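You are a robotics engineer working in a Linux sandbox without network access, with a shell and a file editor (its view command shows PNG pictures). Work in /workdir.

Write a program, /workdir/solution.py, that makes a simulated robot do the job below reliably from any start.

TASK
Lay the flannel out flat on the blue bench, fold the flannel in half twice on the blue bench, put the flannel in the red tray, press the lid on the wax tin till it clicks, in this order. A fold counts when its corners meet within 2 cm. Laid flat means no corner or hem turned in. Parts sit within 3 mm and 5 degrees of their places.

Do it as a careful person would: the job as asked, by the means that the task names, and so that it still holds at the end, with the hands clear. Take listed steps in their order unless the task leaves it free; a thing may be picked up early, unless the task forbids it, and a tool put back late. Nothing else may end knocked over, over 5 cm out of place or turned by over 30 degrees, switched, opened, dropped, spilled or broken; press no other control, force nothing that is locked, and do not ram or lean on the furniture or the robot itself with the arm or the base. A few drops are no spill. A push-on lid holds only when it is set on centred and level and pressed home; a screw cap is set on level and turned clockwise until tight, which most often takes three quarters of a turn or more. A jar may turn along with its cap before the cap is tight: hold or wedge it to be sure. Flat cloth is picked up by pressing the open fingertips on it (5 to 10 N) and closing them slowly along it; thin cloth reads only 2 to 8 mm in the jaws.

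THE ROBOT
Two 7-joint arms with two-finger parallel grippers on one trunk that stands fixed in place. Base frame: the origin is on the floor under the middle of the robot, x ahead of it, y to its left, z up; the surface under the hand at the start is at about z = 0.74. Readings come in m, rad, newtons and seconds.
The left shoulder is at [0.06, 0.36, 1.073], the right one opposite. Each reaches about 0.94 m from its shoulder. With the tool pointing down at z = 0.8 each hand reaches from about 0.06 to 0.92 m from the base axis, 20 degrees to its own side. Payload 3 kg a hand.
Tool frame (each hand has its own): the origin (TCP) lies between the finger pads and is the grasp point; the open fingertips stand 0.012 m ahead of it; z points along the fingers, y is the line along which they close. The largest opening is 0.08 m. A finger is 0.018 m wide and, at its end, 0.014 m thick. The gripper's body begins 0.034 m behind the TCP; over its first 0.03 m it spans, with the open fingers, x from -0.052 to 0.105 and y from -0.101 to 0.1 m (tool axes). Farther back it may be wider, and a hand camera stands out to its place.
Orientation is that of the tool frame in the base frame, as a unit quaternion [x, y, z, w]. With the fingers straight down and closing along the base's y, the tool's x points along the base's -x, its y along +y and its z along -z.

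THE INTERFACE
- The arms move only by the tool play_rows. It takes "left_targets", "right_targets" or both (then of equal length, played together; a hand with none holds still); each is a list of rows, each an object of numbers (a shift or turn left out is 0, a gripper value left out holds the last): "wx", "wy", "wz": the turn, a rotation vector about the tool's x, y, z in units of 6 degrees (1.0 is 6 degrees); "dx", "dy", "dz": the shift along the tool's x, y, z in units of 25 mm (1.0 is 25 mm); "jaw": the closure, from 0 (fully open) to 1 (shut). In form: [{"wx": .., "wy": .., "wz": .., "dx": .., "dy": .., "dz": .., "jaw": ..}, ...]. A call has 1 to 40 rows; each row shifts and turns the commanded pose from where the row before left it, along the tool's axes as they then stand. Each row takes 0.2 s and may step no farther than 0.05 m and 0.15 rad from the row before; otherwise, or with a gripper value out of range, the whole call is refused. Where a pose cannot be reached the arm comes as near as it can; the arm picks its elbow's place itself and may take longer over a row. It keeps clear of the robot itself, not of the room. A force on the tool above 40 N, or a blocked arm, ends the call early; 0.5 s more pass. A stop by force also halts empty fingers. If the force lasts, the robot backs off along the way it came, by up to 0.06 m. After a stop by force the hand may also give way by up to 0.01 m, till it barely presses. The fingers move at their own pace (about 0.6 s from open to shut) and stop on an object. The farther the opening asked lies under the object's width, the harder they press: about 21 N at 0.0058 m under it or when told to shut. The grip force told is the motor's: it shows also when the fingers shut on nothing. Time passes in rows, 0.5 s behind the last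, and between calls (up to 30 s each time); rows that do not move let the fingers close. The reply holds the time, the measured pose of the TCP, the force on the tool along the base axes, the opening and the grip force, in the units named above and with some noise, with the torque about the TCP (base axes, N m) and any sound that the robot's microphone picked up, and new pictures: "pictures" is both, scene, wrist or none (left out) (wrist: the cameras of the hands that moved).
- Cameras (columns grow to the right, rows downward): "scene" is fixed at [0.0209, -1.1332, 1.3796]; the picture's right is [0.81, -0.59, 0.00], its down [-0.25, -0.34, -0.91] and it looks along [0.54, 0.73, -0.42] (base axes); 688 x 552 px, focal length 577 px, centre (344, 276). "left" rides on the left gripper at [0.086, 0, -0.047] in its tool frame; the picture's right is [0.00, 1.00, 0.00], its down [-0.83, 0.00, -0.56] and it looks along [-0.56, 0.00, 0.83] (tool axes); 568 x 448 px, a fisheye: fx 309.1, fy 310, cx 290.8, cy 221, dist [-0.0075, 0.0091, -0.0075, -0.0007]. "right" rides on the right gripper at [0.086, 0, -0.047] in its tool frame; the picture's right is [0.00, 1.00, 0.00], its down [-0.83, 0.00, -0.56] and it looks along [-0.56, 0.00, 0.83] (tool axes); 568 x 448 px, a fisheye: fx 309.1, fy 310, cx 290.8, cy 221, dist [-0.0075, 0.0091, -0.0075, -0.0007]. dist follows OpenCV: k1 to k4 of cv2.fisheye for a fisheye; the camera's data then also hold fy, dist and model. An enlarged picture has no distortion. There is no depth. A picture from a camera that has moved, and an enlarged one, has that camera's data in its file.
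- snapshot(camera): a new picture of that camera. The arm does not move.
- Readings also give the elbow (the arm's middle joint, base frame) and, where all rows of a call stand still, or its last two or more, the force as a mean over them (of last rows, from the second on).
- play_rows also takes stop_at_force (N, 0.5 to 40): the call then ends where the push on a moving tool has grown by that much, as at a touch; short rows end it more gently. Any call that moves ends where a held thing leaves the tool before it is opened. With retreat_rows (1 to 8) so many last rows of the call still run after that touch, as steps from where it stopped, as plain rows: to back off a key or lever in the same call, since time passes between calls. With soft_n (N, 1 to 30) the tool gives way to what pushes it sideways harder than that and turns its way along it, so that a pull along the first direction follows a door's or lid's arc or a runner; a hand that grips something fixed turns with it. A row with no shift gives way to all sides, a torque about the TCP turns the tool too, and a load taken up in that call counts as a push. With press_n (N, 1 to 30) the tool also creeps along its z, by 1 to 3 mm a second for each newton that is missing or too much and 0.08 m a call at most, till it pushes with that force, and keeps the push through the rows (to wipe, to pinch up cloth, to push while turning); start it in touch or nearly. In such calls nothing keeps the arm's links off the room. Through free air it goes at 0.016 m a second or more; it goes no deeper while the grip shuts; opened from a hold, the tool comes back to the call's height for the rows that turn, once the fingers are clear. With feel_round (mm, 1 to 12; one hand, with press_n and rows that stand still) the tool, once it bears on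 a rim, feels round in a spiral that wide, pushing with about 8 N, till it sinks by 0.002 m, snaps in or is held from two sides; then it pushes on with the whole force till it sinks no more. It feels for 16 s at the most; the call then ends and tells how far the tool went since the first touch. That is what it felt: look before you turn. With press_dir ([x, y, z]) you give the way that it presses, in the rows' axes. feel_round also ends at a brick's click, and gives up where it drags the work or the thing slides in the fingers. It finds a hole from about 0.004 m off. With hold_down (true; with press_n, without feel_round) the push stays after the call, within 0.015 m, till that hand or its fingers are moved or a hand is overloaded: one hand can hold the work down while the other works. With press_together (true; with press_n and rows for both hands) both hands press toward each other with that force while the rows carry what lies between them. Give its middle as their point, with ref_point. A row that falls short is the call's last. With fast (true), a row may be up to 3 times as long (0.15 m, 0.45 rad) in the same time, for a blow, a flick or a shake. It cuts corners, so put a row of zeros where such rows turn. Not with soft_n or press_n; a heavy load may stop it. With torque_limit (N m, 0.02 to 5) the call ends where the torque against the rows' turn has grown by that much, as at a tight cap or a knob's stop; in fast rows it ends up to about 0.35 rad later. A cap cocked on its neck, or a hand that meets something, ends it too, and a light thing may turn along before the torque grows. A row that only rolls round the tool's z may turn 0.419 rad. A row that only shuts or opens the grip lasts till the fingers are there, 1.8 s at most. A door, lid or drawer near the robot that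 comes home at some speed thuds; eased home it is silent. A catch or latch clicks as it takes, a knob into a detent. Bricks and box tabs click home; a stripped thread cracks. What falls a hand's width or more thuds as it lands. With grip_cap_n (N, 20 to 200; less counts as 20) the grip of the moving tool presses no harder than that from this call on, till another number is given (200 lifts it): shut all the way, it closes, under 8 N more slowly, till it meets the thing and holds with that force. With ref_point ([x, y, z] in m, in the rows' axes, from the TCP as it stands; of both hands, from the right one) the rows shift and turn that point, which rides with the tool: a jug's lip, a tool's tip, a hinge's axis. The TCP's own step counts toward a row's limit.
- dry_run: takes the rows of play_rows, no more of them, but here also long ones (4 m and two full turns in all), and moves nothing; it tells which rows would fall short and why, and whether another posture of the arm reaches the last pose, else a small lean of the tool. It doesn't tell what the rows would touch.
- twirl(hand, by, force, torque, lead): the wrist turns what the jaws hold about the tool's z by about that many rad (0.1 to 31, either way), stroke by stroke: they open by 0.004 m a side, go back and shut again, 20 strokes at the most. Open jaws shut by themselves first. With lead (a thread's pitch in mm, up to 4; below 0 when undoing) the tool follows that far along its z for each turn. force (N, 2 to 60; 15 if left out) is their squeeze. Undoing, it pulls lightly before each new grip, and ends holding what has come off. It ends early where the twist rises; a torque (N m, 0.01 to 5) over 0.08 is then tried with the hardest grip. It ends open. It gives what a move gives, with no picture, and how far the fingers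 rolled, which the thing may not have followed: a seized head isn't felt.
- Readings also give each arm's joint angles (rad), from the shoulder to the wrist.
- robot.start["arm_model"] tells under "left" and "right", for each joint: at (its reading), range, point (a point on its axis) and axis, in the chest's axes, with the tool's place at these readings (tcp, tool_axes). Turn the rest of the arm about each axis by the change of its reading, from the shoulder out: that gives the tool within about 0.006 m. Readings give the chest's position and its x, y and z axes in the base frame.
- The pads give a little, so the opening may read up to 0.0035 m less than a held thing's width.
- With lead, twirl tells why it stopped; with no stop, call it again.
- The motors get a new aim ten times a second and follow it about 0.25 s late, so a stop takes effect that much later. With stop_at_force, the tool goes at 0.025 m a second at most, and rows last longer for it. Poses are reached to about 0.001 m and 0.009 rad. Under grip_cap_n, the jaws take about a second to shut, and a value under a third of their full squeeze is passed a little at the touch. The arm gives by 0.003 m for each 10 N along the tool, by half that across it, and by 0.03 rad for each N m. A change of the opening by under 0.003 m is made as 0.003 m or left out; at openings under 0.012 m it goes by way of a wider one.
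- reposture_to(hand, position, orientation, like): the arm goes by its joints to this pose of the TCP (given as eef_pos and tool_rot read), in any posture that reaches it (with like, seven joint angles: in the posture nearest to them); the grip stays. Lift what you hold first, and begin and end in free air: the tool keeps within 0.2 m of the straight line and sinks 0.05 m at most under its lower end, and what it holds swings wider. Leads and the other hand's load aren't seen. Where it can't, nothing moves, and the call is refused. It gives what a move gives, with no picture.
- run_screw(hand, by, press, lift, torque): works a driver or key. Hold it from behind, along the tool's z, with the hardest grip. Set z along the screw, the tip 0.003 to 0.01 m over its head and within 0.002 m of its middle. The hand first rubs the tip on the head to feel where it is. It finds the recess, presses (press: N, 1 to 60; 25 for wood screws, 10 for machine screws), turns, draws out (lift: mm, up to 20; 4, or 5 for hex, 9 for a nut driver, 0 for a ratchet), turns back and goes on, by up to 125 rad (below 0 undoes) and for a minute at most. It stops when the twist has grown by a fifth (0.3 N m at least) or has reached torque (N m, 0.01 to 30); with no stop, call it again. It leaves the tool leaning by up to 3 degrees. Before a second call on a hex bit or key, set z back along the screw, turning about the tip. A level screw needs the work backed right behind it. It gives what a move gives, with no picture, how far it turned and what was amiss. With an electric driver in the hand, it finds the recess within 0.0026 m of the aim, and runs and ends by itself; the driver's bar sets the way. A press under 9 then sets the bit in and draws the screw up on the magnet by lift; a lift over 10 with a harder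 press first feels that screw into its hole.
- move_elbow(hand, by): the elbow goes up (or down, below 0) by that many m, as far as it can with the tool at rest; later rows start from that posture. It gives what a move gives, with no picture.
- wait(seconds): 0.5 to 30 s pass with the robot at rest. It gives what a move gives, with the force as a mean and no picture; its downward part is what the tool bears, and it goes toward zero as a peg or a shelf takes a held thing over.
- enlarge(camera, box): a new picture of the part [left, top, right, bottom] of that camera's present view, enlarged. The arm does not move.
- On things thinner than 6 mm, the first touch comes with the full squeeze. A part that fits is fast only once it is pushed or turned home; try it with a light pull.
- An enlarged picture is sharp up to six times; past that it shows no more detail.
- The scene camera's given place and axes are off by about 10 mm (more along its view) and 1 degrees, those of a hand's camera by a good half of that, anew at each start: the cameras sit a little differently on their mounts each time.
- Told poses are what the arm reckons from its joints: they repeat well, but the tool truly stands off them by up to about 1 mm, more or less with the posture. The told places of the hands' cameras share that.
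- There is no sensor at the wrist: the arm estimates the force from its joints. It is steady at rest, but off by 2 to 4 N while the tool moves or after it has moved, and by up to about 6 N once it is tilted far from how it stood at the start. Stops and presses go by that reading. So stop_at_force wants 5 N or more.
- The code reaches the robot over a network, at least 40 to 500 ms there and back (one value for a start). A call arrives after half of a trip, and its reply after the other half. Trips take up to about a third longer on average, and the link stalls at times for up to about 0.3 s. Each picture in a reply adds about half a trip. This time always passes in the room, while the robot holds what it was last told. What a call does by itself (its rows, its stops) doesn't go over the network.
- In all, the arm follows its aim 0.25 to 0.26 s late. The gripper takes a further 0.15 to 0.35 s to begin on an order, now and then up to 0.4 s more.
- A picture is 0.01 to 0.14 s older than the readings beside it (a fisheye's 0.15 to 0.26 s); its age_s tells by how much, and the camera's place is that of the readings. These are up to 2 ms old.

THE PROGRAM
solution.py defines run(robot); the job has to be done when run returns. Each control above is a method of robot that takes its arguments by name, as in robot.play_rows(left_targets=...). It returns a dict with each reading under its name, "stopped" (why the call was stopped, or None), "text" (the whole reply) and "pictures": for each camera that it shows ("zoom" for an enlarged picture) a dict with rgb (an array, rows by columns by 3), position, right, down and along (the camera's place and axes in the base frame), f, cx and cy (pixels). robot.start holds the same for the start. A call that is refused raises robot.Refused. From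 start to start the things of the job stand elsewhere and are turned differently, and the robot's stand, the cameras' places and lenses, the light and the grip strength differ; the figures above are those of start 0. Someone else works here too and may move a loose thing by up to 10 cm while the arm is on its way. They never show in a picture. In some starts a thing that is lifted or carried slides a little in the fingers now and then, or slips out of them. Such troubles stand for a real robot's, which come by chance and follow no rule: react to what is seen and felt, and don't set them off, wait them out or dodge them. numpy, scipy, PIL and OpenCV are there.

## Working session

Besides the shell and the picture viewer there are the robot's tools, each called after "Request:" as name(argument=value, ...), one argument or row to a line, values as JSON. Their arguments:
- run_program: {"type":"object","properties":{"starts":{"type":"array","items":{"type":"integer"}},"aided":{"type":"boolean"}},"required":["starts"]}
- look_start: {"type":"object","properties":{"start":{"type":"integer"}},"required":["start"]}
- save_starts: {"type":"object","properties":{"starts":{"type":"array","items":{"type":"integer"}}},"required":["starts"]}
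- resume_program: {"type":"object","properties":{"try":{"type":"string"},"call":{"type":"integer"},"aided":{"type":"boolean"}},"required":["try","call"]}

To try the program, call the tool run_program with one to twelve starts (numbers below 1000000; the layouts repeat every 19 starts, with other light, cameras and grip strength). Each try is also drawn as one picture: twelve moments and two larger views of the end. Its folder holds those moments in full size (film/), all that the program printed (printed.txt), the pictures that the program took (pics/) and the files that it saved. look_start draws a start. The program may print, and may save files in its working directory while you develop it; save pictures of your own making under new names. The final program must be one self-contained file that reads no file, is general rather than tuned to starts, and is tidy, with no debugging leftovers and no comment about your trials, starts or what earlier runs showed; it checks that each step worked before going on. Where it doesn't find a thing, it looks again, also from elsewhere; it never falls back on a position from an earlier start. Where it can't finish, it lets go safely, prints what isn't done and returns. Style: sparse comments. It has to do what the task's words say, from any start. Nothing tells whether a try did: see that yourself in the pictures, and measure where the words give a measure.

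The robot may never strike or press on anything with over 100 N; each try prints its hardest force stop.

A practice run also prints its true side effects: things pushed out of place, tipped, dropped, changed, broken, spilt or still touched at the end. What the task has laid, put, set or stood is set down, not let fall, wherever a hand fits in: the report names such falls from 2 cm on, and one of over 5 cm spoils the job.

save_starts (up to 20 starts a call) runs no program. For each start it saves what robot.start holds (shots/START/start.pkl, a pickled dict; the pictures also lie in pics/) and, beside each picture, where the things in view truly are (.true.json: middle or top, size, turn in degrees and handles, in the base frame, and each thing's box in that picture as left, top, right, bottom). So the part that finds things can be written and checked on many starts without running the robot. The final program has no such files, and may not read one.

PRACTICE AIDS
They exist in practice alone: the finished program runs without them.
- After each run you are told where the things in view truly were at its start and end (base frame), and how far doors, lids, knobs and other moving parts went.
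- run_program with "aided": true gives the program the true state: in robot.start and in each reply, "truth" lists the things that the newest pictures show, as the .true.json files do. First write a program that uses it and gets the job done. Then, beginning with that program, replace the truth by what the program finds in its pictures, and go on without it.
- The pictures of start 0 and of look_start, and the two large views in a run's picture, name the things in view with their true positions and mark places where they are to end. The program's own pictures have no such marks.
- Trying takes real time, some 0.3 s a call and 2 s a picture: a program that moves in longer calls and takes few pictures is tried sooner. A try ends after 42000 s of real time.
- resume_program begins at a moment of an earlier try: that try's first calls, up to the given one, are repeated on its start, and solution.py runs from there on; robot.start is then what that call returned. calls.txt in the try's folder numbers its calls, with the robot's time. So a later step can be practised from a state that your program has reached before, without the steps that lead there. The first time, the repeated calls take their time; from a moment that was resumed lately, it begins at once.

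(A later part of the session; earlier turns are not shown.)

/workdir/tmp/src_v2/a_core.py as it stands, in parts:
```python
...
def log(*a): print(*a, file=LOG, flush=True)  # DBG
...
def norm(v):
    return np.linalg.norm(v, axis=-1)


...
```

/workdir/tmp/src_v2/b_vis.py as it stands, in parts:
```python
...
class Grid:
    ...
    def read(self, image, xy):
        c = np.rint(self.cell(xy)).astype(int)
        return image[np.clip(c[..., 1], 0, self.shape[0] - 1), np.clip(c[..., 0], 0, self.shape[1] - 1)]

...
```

View /workdir/tmp/m.png

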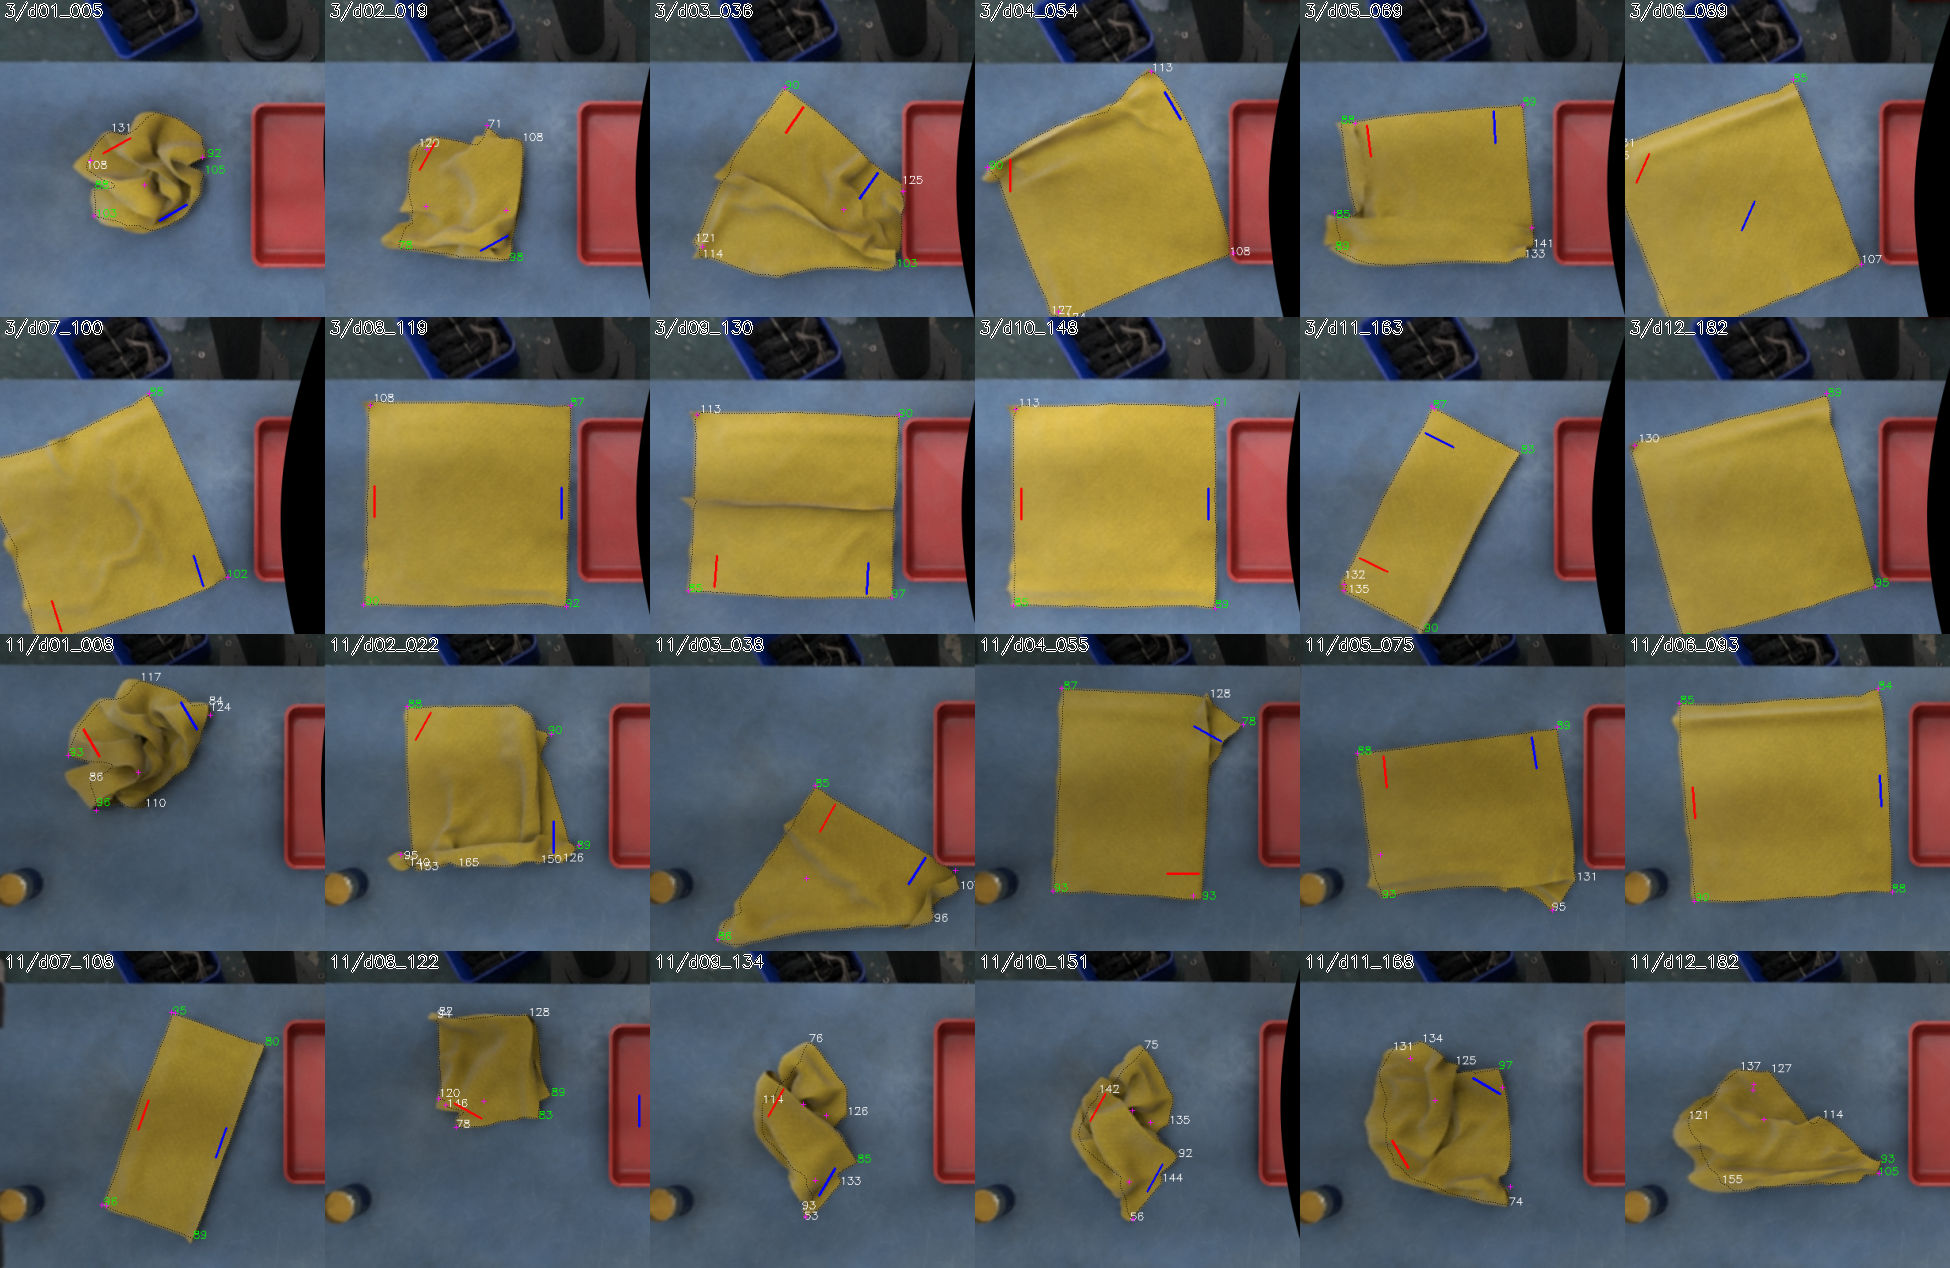

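```bash
cd /workdir; grep -h '^X' runs/015_start11/printed.txt runs/018_start11/printed.txt | cut -c1-220; grep -h "TRUE\|HOLD\|STAGE" runs/019_start3/log.txt | awk '/STAGE/{print prev; print} /HOLD/{print substr($0,1,150)} /TRUE/{prev=$0}' | cut -c1-170 | head -40; ls runs/019_start3/pics | grep right.png | tr '\n' ' '
```

```text
X start sides [0.306 0.334 0.334 0.323] [[0.398, 0.07, 0.741], [0.401, -0.264, 0.741], [0.735, -0.258, 0.741], [0.704, 0.064, 0.741]]
X inward sides [0.302 0.334 0.334 0.324] [[0.399, 0.07, 0.741], [0.401, -0.264, 0.741], [0.735, -0.258, 0.741], [0.701, 0.064, 0.741]]
X outward sides [0.313 0.332 0.335 0.308] [[0.429, 0.081, 0.741], [0.412, -0.251, 0.741], [0.747, -0.235, 0.741], [0.742, 0.073, 0.749]]
X outward2 sides [0.325 0.328 0.333 0.311] [[0.41, 0.073, 0.741], [0.409, -0.255, 0.741], [0.742, -0.248, 0.741], [0.735, 0.063, 0.751]]
X start sides [0.306 0.334 0.334 0.323] [[0.398, 0.07, 0.741], [0.401, -0.264, 0.741], [0.735, -0.258, 0.741], [0.704, 0.064, 0.741]]
X ironed sides [0.307 0.329 0.332 0.327] [[0.445, 0.111, 0.741], [0.44, -0.218, 0.741], [0.772, -0.218, 0.741], [0.752, 0.108, 0.741]]
X ironed sides [0.299 0.289 0.334 0.324] [[0.496, 0.111, 0.742], [0.486, -0.178, 0.741], [0.82, -0.175, 0.741], [0.793, 0.148, 0.741]]
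    TRUE [[0.605, -0.126, 0.743], [0.656, -0.209, 0.741], [0.565, -0.215, 0.741], [0.559, -0.031, 0.741]] 0.27 0.798
STAGE -1 call 4 area 0.25
HOLD rim  (array([ 0.6507, -0.0798]), array([-0.5  ,  0.866])) (array([ 0.5407, -0.1718]), array([-0.5  ,  0.866])) -50.092115124499 0.143401534161946
    TRUE [[0.508, -0.098, 0.742], [0.647, -0.067, 0.741], [0.64, -0.198, 0.741], [0.546, -0.197, 0.741]] 0.33 0.786
STAGE -1 call 18 area 0.31
HOLD rim  (array([ 0.7006, -0.0859]), array([-0.5  ,  0.866])) (array([ 0.5586, -0.1959]), array([-0.866,  0.5  ])) -52.236922025967985 0.179621824954
    TRUE [[0.445, -0.142, 0.741], [0.615, 0.052, 0.783], [0.645, -0.046, 0.741], [0.706, -0.277, 0.741]] 0.63 0.783
STAGE -1 call 34 area 0.63
HOLD hem  (array([ 0.4979, -0.1266]), array([ 0.8168, -0.5769])) (array([ 0.6058, -0.0045]), array([ 0.8113, -0.5847])) -41.465857944274546 0.16287937
    TRUE [[0.576, -0.344, 0.741], [0.419, -0.074, 0.756], [0.717, 0.061, 0.741], [0.813, -0.226, 0.741]] 0.88 0.77
STAGE -1 call 53 area 0.89
HOLD rim  (array([ 0.4754, -0.0395]), array([0.866, 0.5  ])) (array([ 0.5894, -0.3055]), array([1., 0.])) 23.198590513648185 0.2893993780228285 [-83.1
    TRUE [[0.651, -0.307, 0.753], [0.675, 0.017, 0.755], [0.473, 0.002, 0.744], [0.504, -0.273, 0.743]] 0.68 0.768
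STAGE -1 call 68 area 0.68
HOLD hem  (array([ 0.5326, -0.2505]), array([0.9935, 0.1142])) (array([ 0.51  , -0.0441]), array([0.9984, 0.0559])) 6.245732880616913 0.20765280489658
    TRUE [[0.857, -0.278, 0.745], [0.735, 0.024, 0.741], [0.432, -0.087, 0.741], [0.553, -0.385, 0.755]] 0.98 0.755
STAGE -1 call 88 area 0.99
HOLD wipe [ 0.5489 -0.398 ]
    TRUE [[0.836, -0.302, 0.745], [0.729, 0.01, 0.741], [0.427, -0.119, 0.743], [0.548, -0.4, 0.756]] 0.91 0.756
STAGE -1 call 99 area 0.92
HOLD whole  (array([ 0.7182, -0.0385]), array([-0.9504, -0.3109])) (array([ 0.7922, -0.2701]), array([-0.9517, -0.307 ])) 17.721413405757858 0.2431625
    TRUE [[0.774, -0.3, 0.743], [0.777, 0.032, 0.741], [0.446, 0.04, 0.743], [0.446, -0.289, 0.756]] 0.99 0.756
STAGE 0 call 118 area 1.01
HOLD fold 0 [ 0.6055 -0.1289] -0.46889357103896145 to [ 0.666 -0.09 ] 62
    TRUE [[0.751, -0.301, 0.744], [0.762, 0.034, 0.741], [0.462, 0.045, 0.743], [0.462, -0.286, 0.756]] 0.9 0.765
STAGE -1 call 129 area 0.91
HOLD whole again (array([ 0.7188, -0.2556]), array([-0.9973,  0.0737])) (array([ 0.7304, -0.0068]), array([-0.9974,  0.0723])) -2.6543241355745977 0.2
    TRUE [[0.775, -0.301, 0.744], [0.779, 0.031, 0.741], [0.445, 0.031, 0.743], [0.453, -0.297, 0.756]] 1.0 0.756
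STAGE 0 call 147 area 1.01
HOLD fold 0 [ 0.6081 -0.1344] 0.05298298085517672 to [ 0.666 -0.09 ] 62
    TRUE [[0.751, -0.292, 0.741], [0.451, -0.143, 0.741], [0.447, -0.147, 0.743], [0.74, -0.291, 0.754]] 0.51 0.758
STAGE -1 call 162 area 0.49
HOLD hem  (array([ 0.503 , -0.1348]), array([0.4596, 0.8881])) (array([ 0.7078, -0.243 ]), array([0.4266, 0.9045])) 62.157104088390355 0.2316691396969
000_right.png 001_right.png 002_right.png 004_right.png 008_right.png 024_right.png 027_right.png 044_right.png 049_right.png 071_right.png 073_right.png 089_right.png 092_right.png 112_right.png 116_right.png 125_right.png 128_right.png 147_right.png 150_right.png 161_right.png 163_right.png 181_right.png 183_right.png 192_right.png 194_right.png 197_right.png 200_right.png 217_right.png 222_right.png 223_right.png 224_right.png 225_right.png 226_right.png 231_right.png 233_right.png 234_right.png 241_right.png 
```

```bash
cd /workdir; python3 - <<'E'
import glob,re,numpy as np
for d in sorted(glob.glob('runs/01[29]_*')):
    L=open(d+'/log.txt').read().splitlines(); T=None
    for l in L:
        if 'TRUE' in l: T=l
        if l.startswith('SHAPE 0'):
            m=re.search(r'off \[(.*?)\] stray (\S+) blunt (\S+) skew (\S+) area (\S+)',l)
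            if not m or float(m[5])<0.93: continue
            c=np.array(eval(re.search(r'\[\[.*\]\]',T)[0]))
            s=np.linalg.norm(c-np.roll(c,1,0),axis=1)
            print(d[5:],'off',(np.array(m[1].split(),float)*1e3).round().astype(int),'stray',m[2],'blunt',m[3],'skew',m[4],'area',m[5],'| true sides',(s*1e3).round().astype(int),'z',((c[:,2]-.74)*1e3).round().astype(int),T.split(']]')[1])
E
```

```text
012_start0 off [5 2 2 1] stray 0.0084 blunt 0.0116 skew 0.0063 area 1.020 | true sides [314 334 336 319] z [ 1  1  1 12]  0.99 0.752
012_start0 off [ 7 -1  5  7] stray 0.0094 blunt 0.0132 skew 0.0039 area 1.032 | true sides [321 335 337 315] z [ 1  1  1 13]  1.0 0.753
012_start0 off [  5   6   3 -12] stray 0.0108 blunt 0.0153 skew 0.0099 area 1.008 | true sides [318 316 333 319] z [ 1  1  1 13]  0.99 0.753
012_start0 off [7 0 3 9] stray 0.0095 blunt 0.0132 skew 0.0040 area 1.035 | true sides [323 334 337 317] z [ 2  1  1 13]  1.0 0.753
012_start0 off [6 0 2 4] stray 0.0085 blunt 0.0120 skew 0.0031 area 1.024 | true sides [317 336 334 317] z [ 2  1  1 12]  1.0 0.752
012_start0 off [ 3  5  6 -4] stray 0.0114 blunt 0.0152 skew 0.0073 area 1.020 | true sides [311 319 322 322] z [ 1  1  1 12]  1.0 0.752
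012_start1 off [ -2   6  -4 -41] stray 0.0162 blunt 0.0073 skew 0.0277 area 0.939 | true sides [336 317 302 332] z [1 1 1 1]  0.92 0.765
012_start1 off [ 5  4  7 -8] stray 0.0030 blunt 0.0038 skew 0.0004 area 1.018 | true sides [338 334 328 335] z [1 1 1 1]  1.0 0.746
012_start10 off [-2 -5  1  1] stray 0.0048 blunt 0.0063 skew 0.0019 area 0.998 | true sides [330 327 329 329] z [10 12  1  1]  0.98 0.752
012_start11 off [ 9 -7 -2  4] stray 0.0147 blunt 0.0204 skew 0.0038 area 1.011 | true sides [306 334 334 323] z [1 1 1 1]  1.0 0.754
012_start11 off [ 9 -6 -1  7] stray 0.0142 blunt 0.0199 skew 0.0061 area 1.018 | true sides [305 333 335 324] z [1 1 1 1]  1.0 0.754
012_start11 off [  4 -28   3  13] stray 0.0110 blunt 0.0120 skew 0.0241 area 0.988 | true sides [304 331 335 289] z [1 1 1 1]  0.97 0.756
012_start11 off [ 1 -8  4 11] stray 0.0146 blunt 0.0207 skew 0.0064 area 1.015 | true sides [308 334 335 324] z [1 1 1 1]  1.0 0.753
012_start11 off [ 7 -5 -3  8] stray 0.0147 blunt 0.0205 skew 0.0001 area 1.013 | true sides [302 334 336 326] z [1 1 1 1]  0.99 0.753
012_start11 off [  9 -28 -14   7] stray 0.0199 blunt 0.0277 skew 0.0074 area 0.960 | true sides [299 331 279 294] z [1 1 1 1]  0.94 0.76
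012_start11 off [ 4 -9  1 11] stray 0.0158 blunt 0.0220 skew 0.0070 area 1.013 | true sides [305 334 334 316] z [1 1 1 2]  0.99 0.756
012_start3 off [ 3  5  3 -2] stray 0.0025 blunt 0.0032 skew 0.0080 area 1.020 | true sides [334 334 334 338] z [1 1 4 4]  0.98 0.746
012_start4 off [  3   8   0 -28] stray 0.0204 blunt 0.0248 skew 0.0340 area 0.973 | true sides [297 327 330 300] z [1 9 3 1]  0.96 0.755
012_start4 off [ 7  5  4 -6] stray 0.0142 blunt 0.0198 skew 0.0094 area 1.018 | true sides [319 335 336 312] z [ 1  3  3 24]  1.0 0.764
012_start4 off [ 6  4  4 -5] stray 0.0136 blunt 0.0192 skew 0.0077 area 1.019 | true sides [321 334 336 316] z [ 1  2  3 25]  0.98 0.765
012_start4 off [  6  11   3 -21] stray 0.0139 blunt 0.0190 skew 0.0253 area 1.000 | true sides [302 332 336 314] z [1 3 2 1]  0.98 0.756
012_start4 off [ 6  2  4 -2] stray 0.0104 blunt 0.0146 skew 0.0079 area 1.019 | true sides [323 333 336 323] z [ 1  3  2 23]  1.0 0.763
012_start4 off [ 6  3  3 -2] stray 0.0090 blunt 0.0125 skew 0.0060 area 1.020 | true sides [326 334 335 324] z [ 1  2  2 22]  0.98 0.762
012_start4 off [ 0  4  2 -5] stray 0.0107 blunt 0.0154 skew 0.0074 area 1.006 | true sides [320 336 328 312] z [ 1  2  2 13]  0.98 0.753
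012_start4 off [  0   6   1 -25] stray 0.0098 blunt 0.0086 skew 0.0161 area 0.976 | true sides [299 328 330 301] z [ 1  4  1 10]  0.96 0.757
012_start5 off [ 2 -2  1  4] stray 0.0021 blunt 0.0018 skew 0.0007 area 1.014 | true sides [331 335 338 331] z [1 1 1 6]  1.0 0.748
012_start6 off [ 2 -2  5  4] stray 0.0045 blunt 0.0055 skew 0.0015 area 1.019 | true sides [333 331 329 338] z [1 1 2 1]  1.0 0.751
012_start8 off [ 4  4  6 -1] stray 0.0032 blunt 0.0034 skew 0.0019 area 1.025 | true sides [331 337 333 331] z [4 2 1 1]  1.0 0.748
012_start9 off [ 1  0  0 -5] stray 0.0035 blunt 0.0054 skew 0.0058 area 0.997 | true sides [333 326 330 328] z [ 1  1 14  5]  0.99 0.754
019_start1 off [-8 -2  0 -8] stray 0.0052 blunt 0.0068 skew 0.0066 area 0.979 | true sides [324 321 334 329] z [ 1  1  1 14]  0.96 0.757
019_start1 off [ 4  2 -1 -2] stray 0.0049 blunt 0.0060 skew 0.0057 area 1.008 | true sides [328 326 328 333] z [ 1 14  1  5]  0.98 0.754
019_start11 off [ 8 -6 -5 -6] stray 0.0066 blunt 0.0065 skew 0.0028 area 0.990 | true sides [335 328 326 325] z [1 1 1 1]  0.97 0.754
019_start12 off [ 6 -2 -4 -2] stray 0.0050 blunt 0.0025 skew 0.0043 area 1.003 | true sides [329 335 335 330] z [8 1 2 4]  0.98 0.751
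019_start3 off [  3   3  -6 -10] stray 0.0083 blunt 0.0118 skew 0.0017 area 0.990 | true sides [322 326 323 322] z [ 5  1  1 15]  0.98 0.755
019_start3 off [ 5 -1 -4  1] stray 0.0045 blunt 0.0065 skew 0.0046 area 1.008 | true sides [328 332 331 329] z [ 3  1  3 16]  0.99 0.756
019_start3 off [ 1 -1  0  1] stray 0.0052 blunt 0.0075 skew 0.0017 area 1.005 | true sides [322 332 334 328] z [ 4  1  3 16]  1.0 0.756
019_start3 off [ 1  4 -1 -8] stray 0.0060 blunt 0.0090 skew 0.0028 area 1.000 | true sides [329 327 327 326] z [ 4  1  1 13]  0.99 0.753
```

```bash
cd /workdir; wc -l src/*; cat src/a_core.py
```

```text
  307 src/a_core.py
  164 src/b_vis.py
  224 src/c_find.py
  202 src/d_plan.py
  486 src/e_job.py
  143 src/f_lid.py
 1526 total
"""Spread a flannel, fold it twice, put it in the tray and press the lid on the wax tin."""
from contextlib import suppress

import cv2
import numpy as np
from scipy.ndimage import gaussian_filter1d, maximum_filter1d
from scipy.optimize import least_squares
from scipy.spatial.transform import Rotation
import time, pickle  # DBG
LOG = open('log.txt', 'a')  # DBG
def log(*a): print(*a, file=LOG, flush=True)  # DBG
np.set_printoptions(precision=4, suppress=True, linewidth=200, legacy='1.25')  # DBG

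HANDS = ('left', 'right')
SIDE = {'left': 1, 'right': -1}
SHOULDER = {'left': np.array([0.06, 0.36, 1.073]), 'right': np.array([0.06, -0.36, 1.073])}

BENCH, BENCH_DEPTH = 0.74, 0.675
TOUCH = BENCH + 0.014
CLOTH = 0.33
PINCH, GATHER = 0.045, 0.021
TRAY_RIM, TRAY_FLOOR, TRAY_SIZE = 0.03, 0.004, 0.245
TIN_HEIGHT, TIN_RADIUS = 0.027, 0.026
LID_HEIGHT, LID_RADIUS, LID_RING = 0.012, 0.028, 0.019


class GiveUp(Exception):
    pass


class Mishap(Exception):
    """A step went wrong; the robot has to let go and look again."""


# ---------------------------------------------------------------- geometry

def norm(v):
    return np.linalg.norm(v, axis=-1)


def unit(v):
    v = np.asarray(v, float)
    return v / (norm(v)[..., None] + 1e-12)


def cross(a, b):
    return a[..., 0] * b[..., 1] - a[..., 1] * b[..., 0]


def heading(degrees):
    a = np.radians(degrees)
    return np.stack([np.cos(a), np.sin(a)], -1)


def bearing(v):
    return np.degrees(np.arctan2(v[..., 1], v[..., 0]))


def wrap(angle, period=360.0):
    return (angle + period / 2) % period - period / 2


def fit_line(points):
    """Middle, direction (from first to last) and scatter of points."""
    middle = points.mean(0)
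    _, s, vt = np.linalg.svd(points - middle, full_matrices=False)
    return middle, vt[0] * np.sign(vt[0] @ (points[-1] - points[0])), s[1] / np.sqrt(len(points))


def meet(a, b):
    return a[0] + a[1] * cross(b[0] - a[0], b[1]) / (cross(a[1], b[1]) + 1e-9)


def to_segment(p, a, b):
    t = np.clip(((p - a) * (b - a)).sum(-1) / (((b - a) ** 2).sum(-1) + 1e-12), 0, 1)
    return norm(p - a - t[..., None] * (b - a))


# ---------------------------------------------------------------- arms

def pose(xy, z, yaw, lean=0.0):
    """Fingers down, or leaning ahead; at yaw 0 they close along y with the camera on the robot's side."""
    return np.array([xy[0], xy[1], z, yaw, lean], float)


def attitude(p):
    return Rotation.from_euler('YZY', [-p[4], p[3], 180], degrees=True)


def spare_reach(hand, xy, z, lean=0.0):
    """How much farther the wrist could go from the shoulder, or toward it."""
    pointing = np.array([np.sin(np.radians(lean)), 0, -np.cos(np.radians(lean))])
    v = np.concatenate([xy, np.full(xy.shape[:-1] + (1,), z)], -1) - 0.207 * pointing - SHOULDER[hand]
    along = v @ pointing
    stretch = np.hypot(norm(v - along[..., None] * pointing) - 0.088, along)
    return np.minimum(0.715 - stretch, stretch - 0.195)


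def easy_yaw(hand, xy):
    """The yaw in the middle of the wrist's range."""
    return bearing(xy - SHOULDER[hand][:2]) - 45 * SIDE[hand]


def yaw_ok(hand, p):
    return abs(p[3] - easy_yaw(hand, p[:2])) <= 145


def leaning(hand, p):
    """The pose, leaning as far as the arm needs to reach it; less is allowed near the bench."""
    leans = np.outer(np.arange(0, np.interp(p[2], [TOUCH + 0.01, TOUCH + 0.13], [1, 41]), 2), [1, -1]).ravel()
    return np.r_[p[:4], max(leans, key=lambda lean: min(spare_reach(hand, p[:2], p[2], lean), 0.015))]


def body_gap(a, b):
    """The gap between two grippers' bodies and cameras, seen from above."""
    def boxes(p):
        x, y = -heading(p[3]), heading(p[3] + 90)
        return [p[:2] + np.array([u * x + v * y for u in us for v in (-w, w)])
                for us, w in (((-0.052, 0.04), 0.102), ((0.0, 0.11), 0.04))]
    axes = heading(np.array([a[3], a[3] + 90, b[3], b[3] + 90])).T
    return min(np.maximum((p @ axes).min(0) - (q @ axes).max(0), (q @ axes).min(0) - (p @ axes).max(0)).max()
               for p in boxes(a) for q in boxes(b))


def arm_gap(left, right):
    """The least distance from one hand to the other arm, seen from above; below 0 where the arms cross."""
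    sl, sr = (SHOULDER[h][:2] for h in HANDS)
    gap = np.minimum(to_segment(left, sr, right), to_segment(right, sl, left))
    return np.where((cross(right - sr, left - sr) > 0) | (cross(left - sl, right - sl) < 0), gap, -gap)


class Pair:
    """Two hands as one frame: middle, turn (0: the left hand lies along +y), span and each hand's yaw in it."""

    def __init__(self, middle, turn, span, yaws):
        self.middle, self.turn, self.span, self.yaws = np.array(middle[:2], float), turn, span, np.array(yaws, float)

    @classmethod
    def of(cls, left, right):
        turn = wrap(bearing(left[:2] - right[:2]) - 90)
        return cls((left[:2] + right[:2]) / 2, turn, norm(left[:2] - right[:2]), [left[3] - turn, right[3] - turn])

    def but(self, **changes):
        return Pair(**{**vars(self), **changes})

    def slack(self):
        """How much cloth the two pinches draw from between the hands."""
        return GATHER * np.abs(np.cos(np.radians(self.yaws))).sum()

    def gap(self):
        return body_gap(*self.at(0).values())

    def like(self, other):
        return all(norm(a[:2] - b[:2]) < 0.02 and abs(a[3] - b[3]) < 20 for a, b in zip(self.at(0).values(), other.at(0).values()))

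    def toward(self, other, share):
        return Pair(**{k: v + (vars(other)[k] - v) * share for k, v in vars(self).items()})

    def at(self, z):
        return {h: pose(self.middle + SIDE[h] * self.span / 2 * heading(self.turn + 90), z, self.turn + yaw)
                for h, yaw in zip(HANDS, self.yaws)}

    def clear(self):
        left, right = self.at(0).values()
        return self.gap() > 0.01 and arm_gap(left[:2], right[:2]) > 0.128 and yaw_ok('left', left) and yaw_ok('right', right)

    def sweep(self, other, z, other_z):
        """Poses on the way to another pair."""
        turns = np.abs(other.turn - self.turn + np.r_[0, other.yaws - self.yaws])
        shifts = [norm(a[:3] - b[:3]) for a, b in zip(self.at(z).values(), other.at(other_z).values())]
        n = int(max(turns.max() / 8, max(shifts) / 0.043)) + 1
        return [self.toward(other, k / n).at(z + (other_z - z) * k / n) for k in range(1, n + 1)]


class Arms:
    def __init__(self, robot):
        self.robot = robot
        self.state = dict(robot.start)
        self.clicked = False
        self.count = 0  # DBG

    def call(self, name, **arguments):
        t = time.time()  # DBG
        reply = getattr(self.robot, name)(**arguments)
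        self.state.update(reply)
        self.clicked |= any(sound in reply['text'] for sound in ('heard: snap', 'heard: click'))
        self.count += 1  # DBG
        s = self.state  # DBG
        log(f"#{self.count} {name} t={s['t']} real={time.time() - t:.1f} stop={str(reply.get('stopped'))[:150]}", *[f"{h[0]}:{self.pose(h)} F{s[h + '_contact_force']} w{s[h + '_grip_width']} g{s[h + '_gripper_force']}" for h in HANDS], *[np.round(s[h + '_joint angles'], 1) for h in HANDS if reply['pictures'] or name == 'reposture_to'])  # DBG
        [log('    TRUE', o['own_corners'], o['lies_open'], o['top_z']) for o in reply.get('truth') or [] if o['name'] == 'flannel' and reply['pictures']]  # DBG
        [log('    TEXT', l[:300]) for l in reply['text'].splitlines() if any(w in l for w in ('sound', 'click', 'thud', 'heard', 'felt', 'short', 'slid'))]  # DBG
        self.truth = {**getattr(self, 'truth', {}), **{o['name']: o for o in reply.get('truth') or []}}  # DBG
        return reply

    def place(self, hand):
        return np.array(self.state[hand + '_eef_pos'], float)

    def rotation(self, hand):
        return Rotation.from_quat(self.state[hand + '_tool_rot'])

    def width(self, hand):
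        return self.state[hand + '_grip_width']

    def force(self, hand):
        return np.array(self.state[hand + '_contact_force'], float)

    def pose(self, hand):
        pointing = self.rotation(hand).apply([0, 0, 1])
        lean = np.degrees(np.arctan2(pointing[0], -pointing[2]))
        closing = (Rotation.from_euler('y', lean, degrees=True) * self.rotation(hand)).apply([0, 1, 0])
        easy = easy_yaw(hand, self.place(hand)[:2])
        return np.r_[self.place(hand), wrap(bearing(closing) - 90 - easy) + easy, lean]

    def pair(self):
        return Pair.of(*map(self.pose, HANDS))

    def height(self):
        return np.mean([self.place(h)[2] for h in HANDS])

    def rows(self, path, step=0.047, twist=8.3):
        """Rows for each hand along a list of {hand: pose}."""
        last = {h: self.pose(h) for h in path[0]}
        at = {h: (self.place(h), self.rotation(h)) for h in last}
        rows = {h: [] for h in last}
        for goal in path:
            n = max(max(norm(goal[h][:3] - last[h][:3]) / step, norm(goal[h][3:] - last[h][3:]) / twist) for h in last)
            n = max(1, int(np.ceil(n)))
            for h in last:
                for k in range(1, n + 1):
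                    p = last[h] + (goal[h] - last[h]) * k / n
                    back = at[h][1].inv()
                    shift = back.apply(p[:3] - at[h][0]) / 0.025
                    turn = (back * attitude(p)).as_rotvec(degrees=True) / 6
                    turn *= min(1, 1.03 * twist / 6 / (norm(turn) + 1e-9))
                    rows[h].append(dict(zip(('dx', 'dy', 'dz', 'wx', 'wy', 'wz'), map(float, (*shift, *turn)))))
                    at[h] = (p[:3], at[h][1] * Rotation.from_rotvec(turn * 6, degrees=True))
            last = goal
        return rows

    def play(self, rows, pictures=None, **options):
        n = len(next(iter(rows.values())))
        for first in range(0, n, 40):
            if pictures and first + 40 >= n:
                options['pictures'] = pictures
            reply = self.call('play_rows', **{h + '_targets': r[first:first + 40] for h, r in rows.items()}, **options)
            if reply['stopped']:
                break
        return reply

    def move(self, *path, step=0.047, opening=None, rest=0, **options):
        """Goes along a list of {hand: pose}; the reply counts as stopped where the hands fell short."""
        rows = self.rows([{h: leaning(h, p) for h, p in goal.items()} for goal in path], step)
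        for r in rows.values():
            r += [dict(dx=0.0) for _ in range(rest)]
            if opening is not None:
                r[0]['jaw'] = closure(opening)
        reply = self.play(rows, **options)
        if not reply['stopped'] and max(norm(self.place(h) - p[:3]) for h, p in path[-1].items()) > 0.015:
            reply = {**reply, 'stopped': 'an arm fell short'}
        return reply

    def can(self, *path):
        """Whether the arms would get along a path."""
        path = path[::-(len(path) // 36 + 1)][::-1]
        rows = self.rows([{h: leaning(h, p) for h, p in goal.items()} for goal in path], 1.0, 170)
        reply = self.robot.dry_run(**{h + '_targets': r for h, r in rows.items()})
        self.count += 1  # DBG
        log(f'#{self.count} dry', len(path), reply['text'][:230].replace('\n', ' | '))  # DBG
        return 'fall short' not in reply['text']

    def elbows_out(self):
        """Turns the shoulders outward, which keeps the forearms apart; the hands stay where they are."""
        for hand in HANDS:
            angles = np.array(self.state[hand + '_joint angles'], float)
            turn = -SIDE[hand] * np.radians(bearing(self.place(hand) - SHOULDER[hand])) - 0.8 - angles[0]
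            if abs(turn) > 0.3:
                with suppress(self.robot.Refused):
                    self.call('reposture_to', hand=hand, like=(angles + [turn, 0, -turn, 0, 0, 0, 0]).tolist(),
                              position=self.place(hand).tolist(), orientation=self.rotation(hand).as_quat().tolist())

    def stay(self, hands, rows, **options):
        return self.play({h: [dict(dx=0.0)] * rows for h in hands}, **options)

    def jaws(self, hands, opening, **options):
        return self.play({h: [dict(jaw=closure(opening))] for h in hands}, **options)

    def jaws_beside(self, hands, opening, side, step=0.005):
        """Opens or shuts the jaws while the finger on one side stays where it is."""
        n = int(max(abs(opening - self.width(h)) for h in hands) / step) + 1
        rows = {}
        for h in hands:
            shift = np.sign(self.rotation(h).apply([0, 1, 0])[:2] @ side) * (self.width(h) - max(opening, 0.004)) / 2
            openings = np.r_[np.linspace(self.width(h), opening, n + 1)[1:], opening]
            rows[h] = [dict(jaw=closure(o), dy=float(shift / n / 0.025 * (k > 0))) for k, o in enumerate(openings)]
        return self.play(rows, grip_cap_n=200)

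    def slide(self, places, force):
        """Slides pressed fingertips to new places."""
        shifts = {h: np.r_[p[:2] - self.place(h)[:2], 0] for h, p in places.items()}
        n = int(max(map(norm, shifts.values())) / 0.005)
        if n:
            steps = {h: self.rotation(h).inv().apply(shift) / 0.025 / n for h, shift in shifts.items()}
            self.play({h: [dict(dx=float(d[0]), dy=float(d[1]))] * n for h, d in steps.items()}, press_n=force)


def closure(opening):
    return float(np.clip(1 - opening / 0.08, 0, 1))
```

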